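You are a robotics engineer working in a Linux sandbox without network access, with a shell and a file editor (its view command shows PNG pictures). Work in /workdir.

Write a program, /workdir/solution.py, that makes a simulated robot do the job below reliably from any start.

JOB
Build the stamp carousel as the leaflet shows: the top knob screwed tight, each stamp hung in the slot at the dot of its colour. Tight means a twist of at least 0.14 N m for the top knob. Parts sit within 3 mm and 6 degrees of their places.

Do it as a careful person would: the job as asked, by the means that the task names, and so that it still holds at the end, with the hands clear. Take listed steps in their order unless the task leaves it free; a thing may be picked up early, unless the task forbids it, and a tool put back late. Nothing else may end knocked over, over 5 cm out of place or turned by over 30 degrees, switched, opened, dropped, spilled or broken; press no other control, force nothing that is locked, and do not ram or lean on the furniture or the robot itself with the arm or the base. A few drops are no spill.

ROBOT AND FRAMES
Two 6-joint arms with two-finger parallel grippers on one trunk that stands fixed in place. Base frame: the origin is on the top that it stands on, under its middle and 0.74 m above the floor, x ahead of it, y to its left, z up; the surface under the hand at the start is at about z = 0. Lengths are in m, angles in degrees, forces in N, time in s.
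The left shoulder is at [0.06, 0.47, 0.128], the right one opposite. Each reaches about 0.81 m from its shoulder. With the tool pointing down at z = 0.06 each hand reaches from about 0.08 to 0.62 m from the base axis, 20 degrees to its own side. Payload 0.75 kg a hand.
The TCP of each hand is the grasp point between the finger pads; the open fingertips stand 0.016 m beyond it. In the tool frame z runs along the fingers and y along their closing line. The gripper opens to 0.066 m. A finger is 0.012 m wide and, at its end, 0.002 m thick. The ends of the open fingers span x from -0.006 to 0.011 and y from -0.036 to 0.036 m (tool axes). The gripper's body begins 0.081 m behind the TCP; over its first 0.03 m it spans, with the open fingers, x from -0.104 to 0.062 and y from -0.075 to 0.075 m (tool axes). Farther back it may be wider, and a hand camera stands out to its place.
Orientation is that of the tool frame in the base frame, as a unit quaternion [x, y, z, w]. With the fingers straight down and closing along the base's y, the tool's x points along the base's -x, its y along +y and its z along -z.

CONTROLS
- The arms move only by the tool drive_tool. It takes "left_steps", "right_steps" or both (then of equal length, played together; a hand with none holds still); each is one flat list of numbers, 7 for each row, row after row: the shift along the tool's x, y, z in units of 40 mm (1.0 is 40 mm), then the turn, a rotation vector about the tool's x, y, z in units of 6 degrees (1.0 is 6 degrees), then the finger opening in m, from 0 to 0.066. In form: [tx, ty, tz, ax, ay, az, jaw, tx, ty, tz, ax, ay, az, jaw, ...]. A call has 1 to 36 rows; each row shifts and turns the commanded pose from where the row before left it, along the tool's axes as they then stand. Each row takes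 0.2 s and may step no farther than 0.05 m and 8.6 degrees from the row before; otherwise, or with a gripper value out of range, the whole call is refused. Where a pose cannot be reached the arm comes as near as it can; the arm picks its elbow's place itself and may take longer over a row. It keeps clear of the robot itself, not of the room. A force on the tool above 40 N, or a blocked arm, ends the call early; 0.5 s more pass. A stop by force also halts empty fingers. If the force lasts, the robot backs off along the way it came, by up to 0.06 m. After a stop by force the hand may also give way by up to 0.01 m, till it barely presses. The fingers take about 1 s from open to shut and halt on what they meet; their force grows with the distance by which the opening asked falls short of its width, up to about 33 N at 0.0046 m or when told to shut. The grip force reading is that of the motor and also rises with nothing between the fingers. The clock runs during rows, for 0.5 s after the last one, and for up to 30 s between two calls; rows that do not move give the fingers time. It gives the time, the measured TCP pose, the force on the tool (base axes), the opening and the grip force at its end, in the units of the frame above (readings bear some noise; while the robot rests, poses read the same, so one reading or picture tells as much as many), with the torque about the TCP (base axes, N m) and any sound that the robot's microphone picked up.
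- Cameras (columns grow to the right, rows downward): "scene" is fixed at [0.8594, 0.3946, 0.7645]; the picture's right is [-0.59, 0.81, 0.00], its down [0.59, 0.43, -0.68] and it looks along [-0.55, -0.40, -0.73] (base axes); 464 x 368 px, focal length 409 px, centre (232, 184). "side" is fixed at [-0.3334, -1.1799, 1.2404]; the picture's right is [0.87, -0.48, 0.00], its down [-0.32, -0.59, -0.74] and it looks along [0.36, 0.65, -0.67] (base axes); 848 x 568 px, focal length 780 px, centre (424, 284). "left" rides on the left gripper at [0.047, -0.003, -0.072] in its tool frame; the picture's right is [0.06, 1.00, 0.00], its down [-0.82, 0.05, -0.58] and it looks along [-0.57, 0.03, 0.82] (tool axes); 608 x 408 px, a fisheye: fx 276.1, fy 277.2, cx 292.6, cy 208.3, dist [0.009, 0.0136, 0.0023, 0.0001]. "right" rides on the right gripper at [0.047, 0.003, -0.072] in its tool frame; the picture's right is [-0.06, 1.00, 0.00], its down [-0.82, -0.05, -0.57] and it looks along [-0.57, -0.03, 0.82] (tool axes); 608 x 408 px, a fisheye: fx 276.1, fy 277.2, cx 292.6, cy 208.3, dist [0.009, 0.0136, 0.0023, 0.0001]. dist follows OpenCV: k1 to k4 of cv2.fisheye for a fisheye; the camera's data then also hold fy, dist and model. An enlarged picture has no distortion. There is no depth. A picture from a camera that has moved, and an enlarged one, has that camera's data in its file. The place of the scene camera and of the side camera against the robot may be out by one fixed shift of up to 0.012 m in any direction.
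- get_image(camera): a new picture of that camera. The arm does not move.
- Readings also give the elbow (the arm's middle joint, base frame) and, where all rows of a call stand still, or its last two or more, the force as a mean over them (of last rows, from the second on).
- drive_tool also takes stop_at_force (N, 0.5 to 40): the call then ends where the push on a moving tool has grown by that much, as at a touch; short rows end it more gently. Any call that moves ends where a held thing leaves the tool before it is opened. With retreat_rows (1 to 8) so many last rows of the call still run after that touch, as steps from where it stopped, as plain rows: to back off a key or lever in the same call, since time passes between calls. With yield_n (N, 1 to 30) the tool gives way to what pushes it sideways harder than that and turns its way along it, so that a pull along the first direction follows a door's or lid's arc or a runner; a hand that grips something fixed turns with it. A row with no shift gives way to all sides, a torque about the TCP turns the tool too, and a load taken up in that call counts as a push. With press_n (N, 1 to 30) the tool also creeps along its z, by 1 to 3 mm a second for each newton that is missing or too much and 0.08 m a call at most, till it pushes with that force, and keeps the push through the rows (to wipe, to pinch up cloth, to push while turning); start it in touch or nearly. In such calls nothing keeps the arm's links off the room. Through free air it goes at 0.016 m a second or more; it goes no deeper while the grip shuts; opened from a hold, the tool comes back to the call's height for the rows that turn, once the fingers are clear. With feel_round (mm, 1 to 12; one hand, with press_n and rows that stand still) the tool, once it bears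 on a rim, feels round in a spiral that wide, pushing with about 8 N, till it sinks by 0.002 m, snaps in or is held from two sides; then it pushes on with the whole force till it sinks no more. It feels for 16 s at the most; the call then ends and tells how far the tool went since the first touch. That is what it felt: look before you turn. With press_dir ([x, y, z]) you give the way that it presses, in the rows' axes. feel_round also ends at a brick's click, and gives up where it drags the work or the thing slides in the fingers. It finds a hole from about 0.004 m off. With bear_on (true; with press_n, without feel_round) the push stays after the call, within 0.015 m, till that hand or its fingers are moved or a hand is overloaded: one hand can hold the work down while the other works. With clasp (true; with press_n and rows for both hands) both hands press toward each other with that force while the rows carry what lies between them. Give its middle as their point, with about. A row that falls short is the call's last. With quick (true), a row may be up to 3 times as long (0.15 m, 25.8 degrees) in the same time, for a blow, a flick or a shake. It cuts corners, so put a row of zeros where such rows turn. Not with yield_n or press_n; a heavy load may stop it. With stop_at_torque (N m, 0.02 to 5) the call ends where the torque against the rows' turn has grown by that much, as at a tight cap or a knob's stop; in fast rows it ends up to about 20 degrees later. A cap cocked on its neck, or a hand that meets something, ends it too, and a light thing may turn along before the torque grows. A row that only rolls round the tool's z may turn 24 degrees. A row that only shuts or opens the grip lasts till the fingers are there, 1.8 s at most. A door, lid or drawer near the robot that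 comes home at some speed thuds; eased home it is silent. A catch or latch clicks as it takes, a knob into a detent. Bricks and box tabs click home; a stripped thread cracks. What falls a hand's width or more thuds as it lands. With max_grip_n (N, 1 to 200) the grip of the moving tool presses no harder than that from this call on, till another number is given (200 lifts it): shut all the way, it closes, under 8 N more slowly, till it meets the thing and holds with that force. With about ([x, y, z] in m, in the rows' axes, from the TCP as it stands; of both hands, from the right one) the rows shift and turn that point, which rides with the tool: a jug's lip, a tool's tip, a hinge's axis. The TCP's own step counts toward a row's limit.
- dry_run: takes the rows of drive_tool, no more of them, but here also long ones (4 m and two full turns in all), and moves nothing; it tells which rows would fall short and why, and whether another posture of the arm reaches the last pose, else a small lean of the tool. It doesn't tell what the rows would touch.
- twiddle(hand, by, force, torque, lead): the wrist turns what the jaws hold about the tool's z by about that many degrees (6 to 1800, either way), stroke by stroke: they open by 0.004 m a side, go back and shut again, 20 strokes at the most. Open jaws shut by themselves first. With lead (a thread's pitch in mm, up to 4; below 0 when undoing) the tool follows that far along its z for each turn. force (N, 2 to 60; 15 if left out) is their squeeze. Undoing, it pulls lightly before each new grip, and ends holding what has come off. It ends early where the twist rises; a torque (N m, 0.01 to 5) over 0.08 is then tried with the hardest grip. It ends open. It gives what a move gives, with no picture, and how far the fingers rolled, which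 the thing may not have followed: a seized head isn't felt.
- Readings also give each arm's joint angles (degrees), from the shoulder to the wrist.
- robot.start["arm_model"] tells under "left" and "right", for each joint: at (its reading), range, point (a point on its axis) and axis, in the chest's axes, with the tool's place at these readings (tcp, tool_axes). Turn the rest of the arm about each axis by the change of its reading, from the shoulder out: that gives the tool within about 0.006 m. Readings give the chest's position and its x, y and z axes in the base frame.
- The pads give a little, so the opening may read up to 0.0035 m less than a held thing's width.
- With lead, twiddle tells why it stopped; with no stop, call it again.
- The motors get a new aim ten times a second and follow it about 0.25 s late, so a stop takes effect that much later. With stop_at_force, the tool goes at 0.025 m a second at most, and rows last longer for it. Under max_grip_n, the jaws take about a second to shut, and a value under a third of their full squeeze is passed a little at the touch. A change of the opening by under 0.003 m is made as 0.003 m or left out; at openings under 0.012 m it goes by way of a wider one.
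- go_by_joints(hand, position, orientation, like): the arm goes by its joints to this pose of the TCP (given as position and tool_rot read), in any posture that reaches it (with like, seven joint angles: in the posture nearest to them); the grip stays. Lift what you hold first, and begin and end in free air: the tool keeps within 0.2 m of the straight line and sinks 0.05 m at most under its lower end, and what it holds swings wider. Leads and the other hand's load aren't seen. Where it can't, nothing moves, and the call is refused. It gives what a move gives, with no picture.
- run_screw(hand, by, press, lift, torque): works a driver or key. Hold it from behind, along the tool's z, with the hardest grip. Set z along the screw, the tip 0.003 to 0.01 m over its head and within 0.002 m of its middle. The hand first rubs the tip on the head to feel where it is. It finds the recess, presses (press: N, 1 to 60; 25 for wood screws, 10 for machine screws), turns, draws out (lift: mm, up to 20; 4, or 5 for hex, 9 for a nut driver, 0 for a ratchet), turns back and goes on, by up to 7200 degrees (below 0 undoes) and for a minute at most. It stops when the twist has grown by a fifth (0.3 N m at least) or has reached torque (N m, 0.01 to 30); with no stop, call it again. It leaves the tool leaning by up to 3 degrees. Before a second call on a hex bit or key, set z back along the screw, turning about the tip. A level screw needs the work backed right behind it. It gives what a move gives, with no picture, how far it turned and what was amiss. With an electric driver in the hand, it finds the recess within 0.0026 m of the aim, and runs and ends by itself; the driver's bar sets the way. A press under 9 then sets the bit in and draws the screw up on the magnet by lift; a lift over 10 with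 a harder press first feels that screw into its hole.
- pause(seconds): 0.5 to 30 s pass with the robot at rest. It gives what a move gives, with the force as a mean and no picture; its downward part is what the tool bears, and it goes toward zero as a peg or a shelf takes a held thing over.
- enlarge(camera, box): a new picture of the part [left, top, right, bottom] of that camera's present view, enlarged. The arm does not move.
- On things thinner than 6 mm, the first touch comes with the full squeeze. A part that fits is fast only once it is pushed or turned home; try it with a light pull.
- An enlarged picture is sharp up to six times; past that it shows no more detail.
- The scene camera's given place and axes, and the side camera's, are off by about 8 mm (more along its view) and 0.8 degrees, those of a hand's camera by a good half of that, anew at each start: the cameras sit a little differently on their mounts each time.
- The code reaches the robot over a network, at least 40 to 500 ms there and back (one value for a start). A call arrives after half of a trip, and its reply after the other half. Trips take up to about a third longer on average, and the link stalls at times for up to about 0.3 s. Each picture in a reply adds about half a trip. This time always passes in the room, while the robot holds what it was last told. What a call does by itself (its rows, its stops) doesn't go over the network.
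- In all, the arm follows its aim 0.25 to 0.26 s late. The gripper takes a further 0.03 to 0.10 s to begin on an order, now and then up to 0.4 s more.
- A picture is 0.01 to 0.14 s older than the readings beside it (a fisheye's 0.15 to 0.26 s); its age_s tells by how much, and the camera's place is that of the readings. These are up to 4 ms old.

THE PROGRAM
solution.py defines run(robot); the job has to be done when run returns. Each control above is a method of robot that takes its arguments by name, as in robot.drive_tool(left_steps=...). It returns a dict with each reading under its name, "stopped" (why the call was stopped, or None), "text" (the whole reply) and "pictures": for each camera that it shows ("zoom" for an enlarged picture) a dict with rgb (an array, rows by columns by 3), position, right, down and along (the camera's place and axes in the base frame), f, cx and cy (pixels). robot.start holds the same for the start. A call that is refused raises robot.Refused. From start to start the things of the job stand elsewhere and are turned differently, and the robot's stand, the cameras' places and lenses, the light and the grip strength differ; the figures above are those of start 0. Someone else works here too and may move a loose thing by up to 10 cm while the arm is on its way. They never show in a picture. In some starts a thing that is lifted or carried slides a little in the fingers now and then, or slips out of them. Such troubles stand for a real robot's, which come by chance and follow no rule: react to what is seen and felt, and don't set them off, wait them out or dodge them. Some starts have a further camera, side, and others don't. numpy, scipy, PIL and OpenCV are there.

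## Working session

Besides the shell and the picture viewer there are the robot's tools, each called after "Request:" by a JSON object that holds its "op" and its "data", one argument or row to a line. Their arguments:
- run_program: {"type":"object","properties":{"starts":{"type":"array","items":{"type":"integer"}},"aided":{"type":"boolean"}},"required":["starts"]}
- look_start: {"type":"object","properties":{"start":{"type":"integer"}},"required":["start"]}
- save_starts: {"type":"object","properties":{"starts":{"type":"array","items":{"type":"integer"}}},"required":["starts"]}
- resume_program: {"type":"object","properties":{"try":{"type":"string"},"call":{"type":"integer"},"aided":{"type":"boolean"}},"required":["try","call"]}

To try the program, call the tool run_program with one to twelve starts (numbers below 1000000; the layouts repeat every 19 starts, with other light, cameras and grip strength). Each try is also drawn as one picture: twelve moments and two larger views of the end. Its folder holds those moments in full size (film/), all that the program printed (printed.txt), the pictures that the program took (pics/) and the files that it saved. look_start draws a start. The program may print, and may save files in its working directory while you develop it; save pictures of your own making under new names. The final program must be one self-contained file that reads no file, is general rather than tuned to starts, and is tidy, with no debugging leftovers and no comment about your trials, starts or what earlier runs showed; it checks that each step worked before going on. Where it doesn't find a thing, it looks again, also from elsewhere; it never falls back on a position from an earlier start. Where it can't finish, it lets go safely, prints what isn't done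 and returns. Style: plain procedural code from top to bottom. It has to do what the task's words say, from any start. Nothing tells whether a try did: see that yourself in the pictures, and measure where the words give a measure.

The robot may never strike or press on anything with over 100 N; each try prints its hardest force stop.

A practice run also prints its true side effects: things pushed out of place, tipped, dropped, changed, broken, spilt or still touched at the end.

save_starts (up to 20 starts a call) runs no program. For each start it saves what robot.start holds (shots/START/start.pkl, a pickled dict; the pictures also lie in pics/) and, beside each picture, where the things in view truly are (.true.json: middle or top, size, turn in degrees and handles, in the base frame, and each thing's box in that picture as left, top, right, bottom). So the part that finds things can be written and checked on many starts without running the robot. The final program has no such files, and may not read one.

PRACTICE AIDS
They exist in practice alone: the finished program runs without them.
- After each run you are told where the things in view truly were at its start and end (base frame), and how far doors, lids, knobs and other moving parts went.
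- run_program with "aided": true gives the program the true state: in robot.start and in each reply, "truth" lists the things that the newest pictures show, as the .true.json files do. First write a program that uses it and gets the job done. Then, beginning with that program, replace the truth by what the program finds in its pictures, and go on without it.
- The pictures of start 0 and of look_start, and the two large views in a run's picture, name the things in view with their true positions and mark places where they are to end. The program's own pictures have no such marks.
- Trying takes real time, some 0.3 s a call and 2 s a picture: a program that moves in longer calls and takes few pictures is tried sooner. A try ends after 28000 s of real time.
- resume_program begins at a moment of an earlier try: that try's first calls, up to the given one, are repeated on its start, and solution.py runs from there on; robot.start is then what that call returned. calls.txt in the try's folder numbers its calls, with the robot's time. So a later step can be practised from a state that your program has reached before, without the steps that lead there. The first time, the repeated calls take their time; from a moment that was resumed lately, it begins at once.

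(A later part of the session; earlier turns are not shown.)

Request:
{"op": "run_program", "data": {
  "starts": [213,223,227,209,211,215,216,220,222,225],
  "aided": true
}}

```text
start 213: the program ran to its end; ended at 1478 s after 695 calls; force stops 0; side effects: none; picture: runs/038_start213/film.png
truly, at the start (base frame, m): carousel foot middle [0.365, 0.01, 0.083], turned -90.0 degrees; chrome column middle [0.4, 0.351, 0.038], turned 49.0 degrees; brass bearing middle [0.353, 0.329, 0.013], turned -93.0 degrees; slotted plate middle [0.353, 0.216, 0.02], turned -93.0 degrees; teal collar middle [0.293, 0.333, 0.018], turned -93.0 degrees; clip dish middle [0.449, -0.383, 0.017], turned -173.0 degrees; round stamp middle [0.4, -0.2, 0.04], turned -90.0 degrees; round stamp middle [0.273, -0.247, 0.04], turned -19.0 degrees; round stamp middle [0.4, -0.316, 0.04], turned -90.0 degrees; round stamp middle [0.32, -0.142, 0.04], turned -90.0 degrees; round stamp middle [0.228, -0.396, 0.032], turned -30.0 degrees; round stamp middle [0.4, -0.258, 0.04], turned -90.0 degrees; round stamp middle [0.32, -0.2, 0.04], turned -90.0 degrees; round stamp middle [0.4, -0.142, 0.04], turned -90.0 degrees; top knob middle [0.374, -0.401, 0.019], turned 19.0 degrees; carousel parts board middle [0.349, 0.249, 0.004], turned -93.0 degrees
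truly, at the end (base frame, m): carousel foot middle [0.227, -0.038, 0.083], turned -92.0 degrees; chrome column middle [0.228, -0.038, 0.05], turned 11.0 degrees; brass bearing middle [0.228, -0.038, 0.085], turned -97.0 degrees; slotted plate middle [0.228, -0.038, 0.102], turned -133.0 degrees; teal collar middle [0.228, -0.038, 0.124], turned -84.0 degrees; clip dish middle [0.228, -0.038, 0.144], turned -112.0 degrees; round stamp middle [0.186, -0.082, 0.083], turned -83.0 degrees; round stamp middle [0.229, -0.1, 0.083], turned 28.0 degrees; round stamp middle [0.273, -0.079, 0.083], turned 19.0 degrees; round stamp middle [0.29, -0.037, 0.083], turned 38.0 degrees; round stamp middle [0.27, 0.007, 0.083], turned 178.0 degrees; round stamp middle [0.227, 0.025, 0.083], turned 151.0 degrees; round stamp middle [0.182, 0.007, 0.083], turned 172.0 degrees; round stamp middle [0.166, -0.038, 0.083], turned -136.0 degrees; top knob middle [0.227, -0.038, 0.166], turned 84.0 degrees; carousel parts board middle [0.349, 0.249, 0.004], turned -93.0 degrees
Trying again: dropped column | Trying again: dropped collar | Trying again: the collar is not where it was | Trying again: dropped orange | The carousel is built.

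start 223: the program ran to its end; ended at 1266 s after 652 calls; force stops 0; side effects: none; picture: runs/038_start223/film.png
truly, at the start (base frame, m): carousel foot middle [0.365, -0.09, 0.083], turned -90.0 degrees; chrome column middle [0.385, 0.26, 0.038], turned -77.0 degrees; brass bearing middle [0.386, 0.31, 0.011], turned -93.0 degrees; slotted plate middle [0.357, 0.138, 0.02], turned -77.0 degrees; teal collar middle [0.268, 0.233, 0.018], turned -77.0 degrees; clip dish middle [0.439, -0.412, 0.018], turned 93.0 degrees; round stamp middle [0.4, -0.3, 0.04], turned -90.0 degrees; round stamp middle [0.313, -0.398, 0.04], turned -82.0 degrees; round stamp middle [0.373, -0.431, 0.04], turned 8.0 degrees; round stamp middle [0.32, -0.242, 0.04], turned -90.0 degrees; round stamp middle [0.275, -0.465, 0.04], turned 170.0 degrees; round stamp middle [0.392, -0.351, 0.04], turned -151.0 degrees; round stamp middle [0.32, -0.3, 0.04], turned -90.0 degrees; round stamp middle [0.4, -0.242, 0.04], turned -90.0 degrees; top knob middle [0.337, -0.483, 0.019], turned 29.0 degrees; stamp board middle [0.355, -0.37, 0.004], turned -90.0 degrees
truly, at the end (base frame, m): carousel foot middle [0.24, -0.053, 0.083], turned -92.0 degrees; chrome column middle [0.241, -0.053, 0.05], turned -134.0 degrees; brass bearing middle [0.241, -0.053, 0.085], turned 153.0 degrees; slotted plate middle [0.241, -0.053, 0.102], turned -139.0 degrees; teal collar middle [0.24, -0.053, 0.124], turned -139.0 degrees; clip dish middle [0.241, -0.053, 0.144], turned 142.0 degrees; round stamp middle [0.196, -0.093, 0.083], turned -89.0 degrees; round stamp middle [0.237, -0.114, 0.083], turned -10.0 degrees; round stamp middle [0.282, -0.098, 0.083], turned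 134.0 degrees; round stamp middle [0.303, -0.057, 0.083], turned 44.0 degrees; round stamp middle [0.289, -0.012, 0.083], turned 30.0 degrees; round stamp middle [0.245, 0.009, 0.083], turned 84.0 degrees; round stamp middle [0.2, -0.007, 0.083], turned 177.0 degrees; round stamp middle [0.179, -0.047, 0.083], turned -137.0 degrees; top knob middle [0.24, -0.053, 0.166], turned 89.0 degrees; stamp board middle [0.355, -0.37, 0.004], turned -90.0 degrees
Trying again: dropped bearing | Trying again: dropped dish | Trying again: dropped red | The carousel is built.

start 227: the program ran to its end; ended at 1440 s after 706 calls; force stops 0; side effects: none; picture: runs/038_start227/film.png
truly, at the start (base frame, m): carousel foot middle [0.365, 0.01, 0.083], turned -90.0 degrees; chrome column middle [0.38, 0.344, 0.038], turned -80.0 degrees; brass bearing middle [0.422, 0.381, 0.01], turned -129.0 degrees; slotted plate middle [0.346, 0.223, 0.02], turned -80.0 degrees; teal collar middle [0.261, 0.323, 0.018], turned -80.0 degrees; clip dish middle [0.393, -0.432, 0.016], turned -124.0 degrees; round stamp middle [0.4, -0.2, 0.04], turned -90.0 degrees; round stamp middle [0.295, -0.279, 0.04], turned -167.0 degrees; round stamp middle [0.428, -0.332, 0.04], turned 41.0 degrees; round stamp middle [0.32, -0.142, 0.04], turned -90.0 degrees; round stamp middle [0.203, -0.383, 0.032], turned 71.0 degrees; round stamp middle [0.385, -0.256, 0.04], turned -96.0 degrees; round stamp middle [0.32, -0.2, 0.04], turned -90.0 degrees; round stamp middle [0.4, -0.142, 0.04], turned -90.0 degrees; top knob middle [0.32, -0.388, 0.019], turned 0.0 degrees; stamp board middle [0.355, -0.27, 0.004], turned -90.0 degrees
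truly, at the end (base frame, m): carousel foot middle [0.236, -0.044, 0.083], turned -107.0 degrees; brass bearing middle [0.236, -0.044, 0.085], turned 177.0 degrees; slotted plate middle [0.236, -0.044, 0.102], turned -135.0 degrees; teal collar middle [0.236, -0.044, 0.124], turned -143.0 degrees; clip dish middle [0.236, -0.044, 0.144], turned -105.0 degrees; round stamp middle [0.193, -0.086, 0.083], turned -86.0 degrees; round stamp middle [0.237, -0.105, 0.083], turned -116.0 degrees; round stamp middle [0.28, -0.087, 0.083], turned 154.0 degrees; round stamp middle [0.299, -0.043, 0.083], turned 98.0 degrees; round stamp middle [0.279, 0.0, 0.083], turned -94.0 degrees; round stamp middle [0.236, 0.018, 0.083], turned 140.0 degrees; round stamp middle [0.194, -0.001, 0.083], turned -178.0 degrees; round stamp middle [0.175, -0.042, 0.083], turned -136.0 degrees; top knob middle [0.236, -0.044, 0.166], turned 52.0 degrees; stamp board middle [0.355, -0.27, 0.004], turned -90.0 degrees; carousel parts board middle [0.334, 0.254, 0.004], turned -80.0 degrees
Trying again: dropped column | Trying again: stopped in row 6 (left hand): the held thing left the tool; the commanded pose is now the measured one | Trying again: stopped in row 6 (left hand): the held thing left the tool; the commanded pose is now the measured one | Trying again: dropped dish | Trying again: dropped white | The carousel is built.

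start 209: the program ran to its end; ended at 1549 s after 755 calls; force stops 0; side effects: none; picture: runs/038_start209/film.png
truly, at the start (base frame, m): carousel foot middle [0.365, -0.04, 0.083], turned -90.0 degrees; chrome column middle [0.417, 0.337, 0.038], turned -154.0 degrees; brass bearing middle [0.461, 0.354, 0.005], turned -52.0 degrees; slotted plate middle [0.325, 0.228, 0.02], turned -94.0 degrees; teal collar middle [0.266, 0.345, 0.018], turned -94.0 degrees; clip dish middle [0.389, -0.438, 0.018], turned -134.0 degrees; round stamp middle [0.4, -0.25, 0.04], turned -90.0 degrees; round stamp middle [0.3, -0.336, 0.04], turned 42.0 degrees; round stamp middle [0.4, -0.366, 0.04], turned -90.0 degrees; round stamp middle [0.32, -0.192, 0.04], turned -90.0 degrees; round stamp middle [0.223, -0.407, 0.013], turned -67.0 degrees; round stamp middle [0.493, -0.308, 0.013], turned 87.0 degrees; round stamp middle [0.32, -0.25, 0.04], turned -90.0 degrees; round stamp middle [0.4, -0.192, 0.04], turned -90.0 degrees; top knob middle [0.32, -0.438, 0.019], turned 0.0 degrees; carousel parts board middle [0.321, 0.261, 0.004], turned -94.0 degrees
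truly, at the end (base frame, m): carousel foot middle [0.245, -0.041, 0.083], turned -92.0 degrees; chrome column middle [0.246, -0.041, 0.05], turned 150.0 degrees; brass bearing middle [0.246, -0.042, 0.085], turned -71.0 degrees; slotted plate middle [0.246, -0.042, 0.102], turned -136.0 degrees; teal collar middle [0.246, -0.042, 0.124], turned -151.0 degrees; clip dish middle [0.245, -0.042, 0.144], turned -115.0 degrees; round stamp middle [0.202, -0.084, 0.083], turned -83.0 degrees; round stamp middle [0.246, -0.103, 0.083], turned 106.0 degrees; round stamp middle [0.289, -0.085, 0.083], turned 39.0 degrees; round stamp middle [0.307, -0.041, 0.083], turned 45.0 degrees; round stamp middle [0.29, 0.002, 0.083], turned -22.0 degrees; round stamp middle [0.247, 0.019, 0.083], turned 86.0 degrees; round stamp middle [0.202, 0.005, 0.083], turned -179.0 degrees; round stamp middle [0.184, -0.04, 0.083], turned -138.0 degrees; top knob middle [0.245, -0.041, 0.166], turned 44.0 degrees; stamp board middle [0.355, -0.32, 0.004], turned -90.0 degrees
Trying again: dropped column | Trying again: dropped knob | Trying again: dropped yellow | The carousel is built.

start 211: the program ran to its end; ended at 1295 s after 705 calls; force stops 0; side effects: none; picture: runs/038_start211/film.png
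truly, at the start (base frame, m): carousel foot middle [0.365, 0.01, 0.083], turned -90.0 degrees; chrome column middle [0.452, 0.353, 0.01], turned 99.0 degrees; brass bearing middle [0.374, 0.396, 0.011], turned -66.0 degrees; slotted plate middle [0.343, 0.228, 0.02], turned -82.0 degrees; teal collar middle [0.261, 0.33, 0.018], turned -82.0 degrees; clip dish middle [0.448, -0.399, 0.018], turned -139.0 degrees; round stamp middle [0.4, -0.2, 0.04], turned -90.0 degrees; round stamp middle [0.32, -0.258, 0.04], turned -90.0 degrees; round stamp middle [0.428, -0.316, 0.04], turned 124.0 degrees; round stamp middle [0.32, -0.142, 0.04], turned -90.0 degrees; round stamp middle [0.32, -0.316, 0.04], turned -90.0 degrees; round stamp middle [0.438, -0.25, 0.04], turned 134.0 degrees; round stamp middle [0.32, -0.2, 0.04], turned -90.0 degrees; round stamp middle [0.4, -0.142, 0.04], turned -90.0 degrees; top knob middle [0.325, -0.372, 0.019], turned 60.0 degrees; carousel parts board middle [0.332, 0.259, 0.004], turned -82.0 degrees
truly, at the end (base frame, m): carousel foot middle [0.23, -0.036, 0.083], turned -91.0 degrees; chrome column middle [0.231, -0.036, 0.05], turned 37.0 degrees; brass bearing middle [0.23, -0.037, 0.085], turned 146.0 degrees; slotted plate middle [0.231, -0.036, 0.102], turned -133.0 degrees; teal collar middle [0.231, -0.036, 0.124], turned -1.0 degrees; clip dish middle [0.231, -0.036, 0.144], turned -104.0 degrees; round stamp middle [0.189, -0.082, 0.083], turned -76.0 degrees; round stamp middle [0.232, -0.097, 0.083], turned -39.0 degrees; round stamp middle [0.277, -0.078, 0.083], turned -123.0 degrees; round stamp middle [0.294, -0.033, 0.083], turned 38.0 degrees; round stamp middle [0.274, 0.01, 0.083], turned 112.0 degrees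; round stamp middle [0.228, 0.025, 0.083], turned 10.0 degrees; round stamp middle [0.186, 0.005, 0.083], turned -147.0 degrees; round stamp middle [0.169, -0.037, 0.083], turned -135.0 degrees; top knob middle [0.23, -0.036, 0.166], turned 69.0 degrees; stamp board middle [0.355, -0.27, 0.004], turned -90.0 degrees
Trying again: dropped column | Trying again: dropped collar | Trying again: dropped white | The carousel is built.

start 215: the program ran to its end; ended at 1640 s after 716 calls; force stops 0; side effects: none; picture: runs/038_start215/film.png
truly, at the start (base frame, m): carousel foot middle [0.315, -0.04, 0.083], turned -90.0 degrees; chrome column middle [0.339, 0.304, 0.038], turned -56.0 degrees; brass bearing middle [0.401, 0.278, 0.01], turned 79.0 degrees; slotted plate middle [0.289, 0.156, 0.02], turned -94.0 degrees; teal collar middle [0.192, 0.347, 0.009], turned 12.0 degrees; clip dish middle [0.407, -0.349, 0.016], turned -179.0 degrees; round stamp middle [0.35, -0.25, 0.04], turned -90.0 degrees; round stamp middle [0.219, -0.296, 0.04], turned -150.0 degrees; round stamp middle [0.312, -0.394, 0.04], turned -23.0 degrees; round stamp middle [0.27, -0.192, 0.04], turned -90.0 degrees; round stamp middle [0.252, -0.37, 0.04], turned 96.0 degrees; round stamp middle [0.442, -0.305, 0.013], turned -115.0 degrees; round stamp middle [0.27, -0.25, 0.04], turned -90.0 degrees; round stamp middle [0.35, -0.192, 0.04], turned -90.0 degrees; top knob middle [0.444, -0.452, 0.011], turned -127.0 degrees; carousel parts board middle [0.286, 0.19, 0.004], turned -94.0 degrees
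truly, at the end (base frame, m): carousel foot middle [0.244, -0.048, 0.083], turned -93.0 degrees; chrome column middle [0.244, -0.048, 0.05], turned -65.0 degrees; brass bearing middle [0.244, -0.049, 0.085], turned 34.0 degrees; slotted plate middle [0.244, -0.049, 0.102], turned 164.0 degrees; teal collar middle [0.244, -0.049, 0.124], turned 105.0 degrees; clip dish middle [0.244, -0.049, 0.144], turned 118.0 degrees; round stamp middle [0.185, -0.033, 0.083], turned -140.0 degrees; round stamp middle [0.191, -0.078, 0.083], turned -168.0 degrees; round stamp middle [0.227, -0.108, 0.083], turned 34.0 degrees; round stamp middle [0.233, -0.117, 0.013], turned 74.0 degrees; round stamp middle [0.304, -0.067, 0.083], turned -126.0 degrees; round stamp middle [0.298, -0.02, 0.083], turned -66.0 degrees; round stamp middle [0.263, 0.011, 0.083], turned 120.0 degrees; round stamp middle [0.215, 0.006, 0.083], turned 167.0 degrees; top knob middle [0.244, -0.048, 0.166], turned 149.0 degrees; stamp board middle [0.305, -0.32, 0.004], turned -90.0 degrees
Trying again: dropped column | Trying again: dropped knob | Trying again: dropped green | Trying again: there is no way to take the green stamp | Trying again: there is no way to take the green stamp | Trying again: there is no way to take the green stamp | Trying again: there is no way to take the green stamp | Not fitted: green

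start 216: the program ran to its end; ended at 1266 s after 675 calls; force stops 0; side effects: none; picture: runs/038_start216/film.png
truly, at the start (base frame, m): carousel foot middle [0.265, -0.04, 0.083], turned -90.0 degrees; chrome column middle [0.299, 0.303, 0.038], turned -92.0 degrees; brass bearing middle [0.32, 0.358, 0.01], turned -89.0 degrees; slotted plate middle [0.24, 0.192, 0.02], turned -92.0 degrees; teal collar middle [0.179, 0.308, 0.018], turned -92.0 degrees; clip dish middle [0.3, -0.438, 0.018], turned -90.0 degrees; round stamp middle [0.3, -0.25, 0.04], turned -90.0 degrees; round stamp middle [0.22, -0.308, 0.04], turned -90.0 degrees; round stamp middle [0.323, -0.379, 0.04], turned 8.0 degrees; round stamp middle [0.22, -0.192, 0.04], turned -90.0 degrees; round stamp middle [0.12, -0.345, 0.013], turned 66.0 degrees; round stamp middle [0.332, -0.31, 0.04], turned -9.0 degrees; round stamp middle [0.22, -0.25, 0.04], turned -90.0 degrees; round stamp middle [0.3, -0.192, 0.04], turned -90.0 degrees; top knob middle [0.22, -0.438, 0.019], turned 0.0 degrees; leaflet middle [0.486, -0.154, 0.133], turned -95.0 degrees
truly, at the end (base frame, m): carousel foot middle [0.266, -0.04, 0.083], turned -91.0 degrees; chrome column middle [0.266, -0.04, 0.05], turned -137.0 degrees; brass bearing middle [0.266, -0.04, 0.085], turned 141.0 degrees; slotted plate middle [0.266, -0.04, 0.102], turned -141.0 degrees; teal collar middle [0.266, -0.041, 0.124], turned -28.0 degrees; clip dish middle [0.266, -0.041, 0.144], turned -88.0 degrees; round stamp middle [0.219, -0.08, 0.083], turned -88.0 degrees; round stamp middle [0.26, -0.1, 0.083], turned -51.0 degrees; round stamp middle [0.306, -0.087, 0.083], turned 126.0 degrees;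 round stamp middle [0.329, -0.047, 0.083], turned 32.0 degrees; round stamp middle [0.314, -0.001, 0.083], turned -44.0 degrees; round stamp middle [0.273, 0.02, 0.083], turned -100.0 degrees; round stamp middle [0.228, 0.006, 0.083], turned 175.0 degrees; round stamp middle [0.205, -0.033, 0.083], turned -142.0 degrees; top knob middle [0.266, -0.04, 0.166], turned 60.0 degrees; stamp board middle [0.255, -0.32, 0.004], turned -90.0 degrees
Trying again: dropped plate | Trying again: dropped collar | Trying again: dropped white | The carousel is built.

start 220: the program ran to its end; ended at 1392 s after 735 calls; force stops 0; side effects: none; picture: runs/038_start220/film.png
truly, at the start (base frame, m): carousel foot middle [0.365, 0.01, 0.083], turned -90.0 degrees; chrome column middle [0.394, 0.404, 0.01], turned 177.0 degrees; brass bearing middle [0.341, 0.325, 0.013], turned -87.0 degrees; slotted plate middle [0.353, 0.213, 0.02], turned -87.0 degrees; teal collar middle [0.281, 0.322, 0.018], turned -87.0 degrees; clip dish middle [0.4, -0.388, 0.018], turned -90.0 degrees; round stamp middle [0.4, -0.2, 0.04], turned -90.0 degrees; round stamp middle [0.32, -0.258, 0.04], turned -90.0 degrees; round stamp middle [0.505, -0.277, 0.013], turned -89.0 degrees; round stamp middle [0.32, -0.142, 0.04], turned -90.0 degrees; round stamp middle [0.305, -0.325, 0.04], turned 44.0 degrees; round stamp middle [0.4, -0.258, 0.04], turned -90.0 degrees; round stamp middle [0.32, -0.2, 0.04], turned -90.0 degrees; round stamp middle [0.4, -0.142, 0.04], turned -90.0 degrees; top knob middle [0.32, -0.388, 0.019], turned 0.0 degrees; carousel parts board middle [0.345, 0.245, 0.004], turned -87.0 degrees
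truly, at the end (base frame, m): carousel foot middle [0.232, -0.049, 0.083], turned -99.0 degrees; chrome column middle [0.232, -0.049, 0.05], turned 152.0 degrees; brass bearing middle [0.232, -0.049, 0.085], turned -73.0 degrees; slotted plate middle [0.232, -0.049, 0.102], turned -136.0 degrees; teal collar middle [0.232, -0.049, 0.124], turned -147.0 degrees; clip dish middle [0.232, -0.049, 0.144], turned -62.0 degrees; round stamp middle [0.188, -0.091, 0.083], turned -83.0 degrees; round stamp middle [0.231, -0.11, 0.083], turned -160.0 degrees; round stamp middle [0.275, -0.094, 0.083], turned -73.0 degrees; round stamp middle [0.294, -0.049, 0.083], turned 90.0 degrees; round stamp middle [0.278, -0.005, 0.083], turned -129.0 degrees; round stamp middle [0.233, 0.013, 0.083], turned 150.0 degrees; round stamp middle [0.189, -0.005, 0.083], turned 179.0 degrees; round stamp middle [0.17, -0.047, 0.083], turned -138.0 degrees; top knob middle [0.232, -0.049, 0.166], turned 10.0 degrees; stamp board middle [0.355, -0.27, 0.004], turned -90.0 degrees
Trying again: dropped column | Trying again: dropped plate | Trying again: dropped orange | The carousel is built.

start 222: the program ran to its end; ended at 1138 s after 644 calls; force stops 0; side effects: none; picture: runs/038_start222/film.png
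truly, at the start (base frame, m): carousel foot middle [0.265, -0.04, 0.083], turned -90.0 degrees; chrome column middle [0.28, 0.308, 0.038], turned -100.0 degrees; brass bearing middle [0.305, 0.36, 0.01], turned -22.0 degrees; slotted plate middle [0.208, 0.205, 0.02], turned -100.0 degrees; teal collar middle [0.195, 0.359, 0.018], turned 131.0 degrees; clip dish middle [0.332, -0.438, 0.018], turned 54.0 degrees; round stamp middle [0.3, -0.25, 0.04], turned -90.0 degrees; round stamp middle [0.17, -0.313, 0.04], turned 161.0 degrees; round stamp middle [0.3, -0.366, 0.04], turned -90.0 degrees; round stamp middle [0.22, -0.192, 0.04], turned -90.0 degrees; round stamp middle [0.189, -0.4, 0.04], turned 176.0 degrees; round stamp middle [0.394, -0.353, 0.013], turned -66.0 degrees; round stamp middle [0.22, -0.25, 0.04], turned -90.0 degrees; round stamp middle [0.3, -0.192, 0.04], turned -90.0 degrees; top knob middle [0.253, -0.436, 0.019], turned -99.0 degrees; leaflet middle [0.502, -0.065, 0.133], turned -89.0 degrees
truly, at the end (base frame, m): carousel foot middle [0.265, -0.038, 0.083], turned -97.0 degrees; chrome column middle [0.265, -0.038, 0.05], turned -137.0 degrees; brass bearing middle [0.265, -0.038, 0.085], turned 1.0 degrees; slotted plate middle [0.265, -0.038, 0.102], turned -139.0 degrees; teal collar middle [0.265, -0.038, 0.124], turned -18.0 degrees; clip dish middle [0.265, -0.039, 0.144], turned 93.0 degrees; round stamp middle [0.219, -0.078, 0.083], turned -86.0 degrees; round stamp middle [0.262, -0.099, 0.083], turned -167.0 degrees; round stamp middle [0.306, -0.084, 0.083], turned 21.0 degrees; round stamp middle [0.327, -0.042, 0.083], turned 28.0 degrees; round stamp middle [0.313, 0.003, 0.083], turned 12.0 degrees; round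 stamp middle [0.269, 0.023, 0.083], turned -175.0 degrees; round stamp middle [0.224, 0.007, 0.083], turned 163.0 degrees; round stamp middle [0.203, -0.033, 0.083], turned -142.0 degrees; top knob middle [0.265, -0.038, 0.166], turned -56.0 degrees; stamp board middle [0.255, -0.32, 0.004], turned -90.0 degrees
Trying again: dropped bearing | Trying again: dropped dish | Trying again: dropped yellow | The carousel is built.

start 225: the program ran to its end; ended at 1469 s after 775 calls; force stops 0; side effects: none; picture: runs/038_start225/film.png
truly, at the start (base frame, m): carousel foot middle [0.315, 0.01, 0.083], turned -90.0 degrees; chrome column middle [0.342, 0.342, 0.038], turned -108.0 degrees; brass bearing middle [0.358, 0.382, 0.013], turned -173.0 degrees; slotted plate middle [0.256, 0.251, 0.02], turned -108.0 degrees; teal collar middle [0.228, 0.379, 0.018], turned -108.0 degrees; clip dish middle [0.332, -0.343, 0.018], turned 93.0 degrees; round stamp middle [0.35, -0.2, 0.04], turned -90.0 degrees; round stamp middle [0.231, -0.258, 0.04], turned -21.0 degrees; round stamp middle [0.452, -0.293, 0.013], turned 115.0 degrees; round stamp middle [0.27, -0.142, 0.04], turned -90.0 degrees; round stamp middle [0.27, -0.316, 0.04], turned -90.0 degrees; round stamp middle [0.35, -0.258, 0.04], turned -90.0 degrees; round stamp middle [0.27, -0.2, 0.04], turned -90.0 degrees; round stamp middle [0.35, -0.142, 0.04], turned -90.0 degrees; top knob middle [0.312, -0.417, 0.019], turned 106.0 degrees; stamp board middle [0.305, -0.27, 0.004], turned -90.0 degrees
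truly, at the end (base frame, m): carousel foot middle [0.217, -0.026, 0.083], turned -91.0 degrees; chrome column middle [0.217, -0.026, 0.05], turned -172.0 degrees; brass bearing middle [0.218, -0.026, 0.085], turned 79.0 degrees; slotted plate middle [0.217, -0.026, 0.102], turned -138.0 degrees; teal collar middle [0.217, -0.026, 0.124], turned 106.0 degrees; clip dish middle [0.217, -0.027, 0.144], turned 139.0 degrees; round stamp middle [0.171, -0.069, 0.083], turned -94.0 degrees; round stamp middle [0.213, -0.086, 0.083], turned 24.0 degrees; round stamp middle [0.258, -0.071, 0.083], turned -107.0 degrees; round stamp middle [0.279, -0.03, 0.083], turned 119.0 degrees; round stamp middle [0.263, 0.017, 0.083], turned 107.0 degrees; round stamp middle [0.22, 0.036, 0.083], turned 138.0 degrees; round stamp middle [0.176, 0.02, 0.083], turned 167.0 degrees; round stamp middle [0.156, -0.022, 0.083], turned -144.0 degrees; top knob middle [0.217, -0.026, 0.166], turned 168.0 degrees; carousel parts board middle [0.261, 0.284, 0.004], turned -108.0 degrees
Trying again: dropped bearing | Trying again: dropped plate | The collar is not in its place yet. | Trying again: dropped purple | Trying again: the carousel has moved | The carousel is built.
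```

```bash
cd /workdir && ls && cat src/*.py > solution.py && wc solution.py && python -c "import solution" && grep -n "print(" solution.py | head -60
```

```text
dev
e.py
kin.py
mem.py
mk.py
mont.py
pics
probe
runs
shots
solution.py
src
start0
t0.py
t0.txt
t1.py
t10.py
t11.py
t12.py
t2.py
t20.py
t21.py
t22.py
t23.py
t24.py
t25.py
t26.py
t27.py
t28.py
t3.py
t30.py
t31.py
t32.py
t33.py
t34.py
t35.py
t36.py
t37.py
t38.py
t4.py
t40.py
t41.py
t42.py
t43.py
t44.py
t45.py
t46.py
t5.py
t50.py
t51.py
t52.py
t53.py
t54.py
t55.py
t56.py
t57.py
t58.py
t59.py
t6.py
t60.py
t61.py
t62.py
t63.py
t64.py
t65.py
t66.py
t67.py
t68.py
t69.py
t7.py
t70.py
t71.py
t72.py
t73.py
t74.py
t75.py
t76.py
t77.py
t8.py
t9.py
worlds.pkl
  2210  13517 103328 solution.py
2182:            print('The %s is not in its place yet.' % name)
2184:            print('Trying again:', trouble)
2208:            print('Stopped:', trouble)
2210:    print('Not fitted: ' + ', '.join(undone) if undone else 'The carousel is built.')
```

```bash
cd /workdir && ls -d */ | head -50; ls runs 2>/dev/null | tail -20
```

```text
dev/
pics/
probe/
runs/
shots/
src/
start0/
037_start191
037_start194
037_start195
037_start199
037_start200
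037_start202
037_start204
037_start205
037_start207
037_start208
038_start209
038_start211
038_start213
038_start215
038_start216
038_start220
038_start222
038_start223
038_start225
038_start227
```

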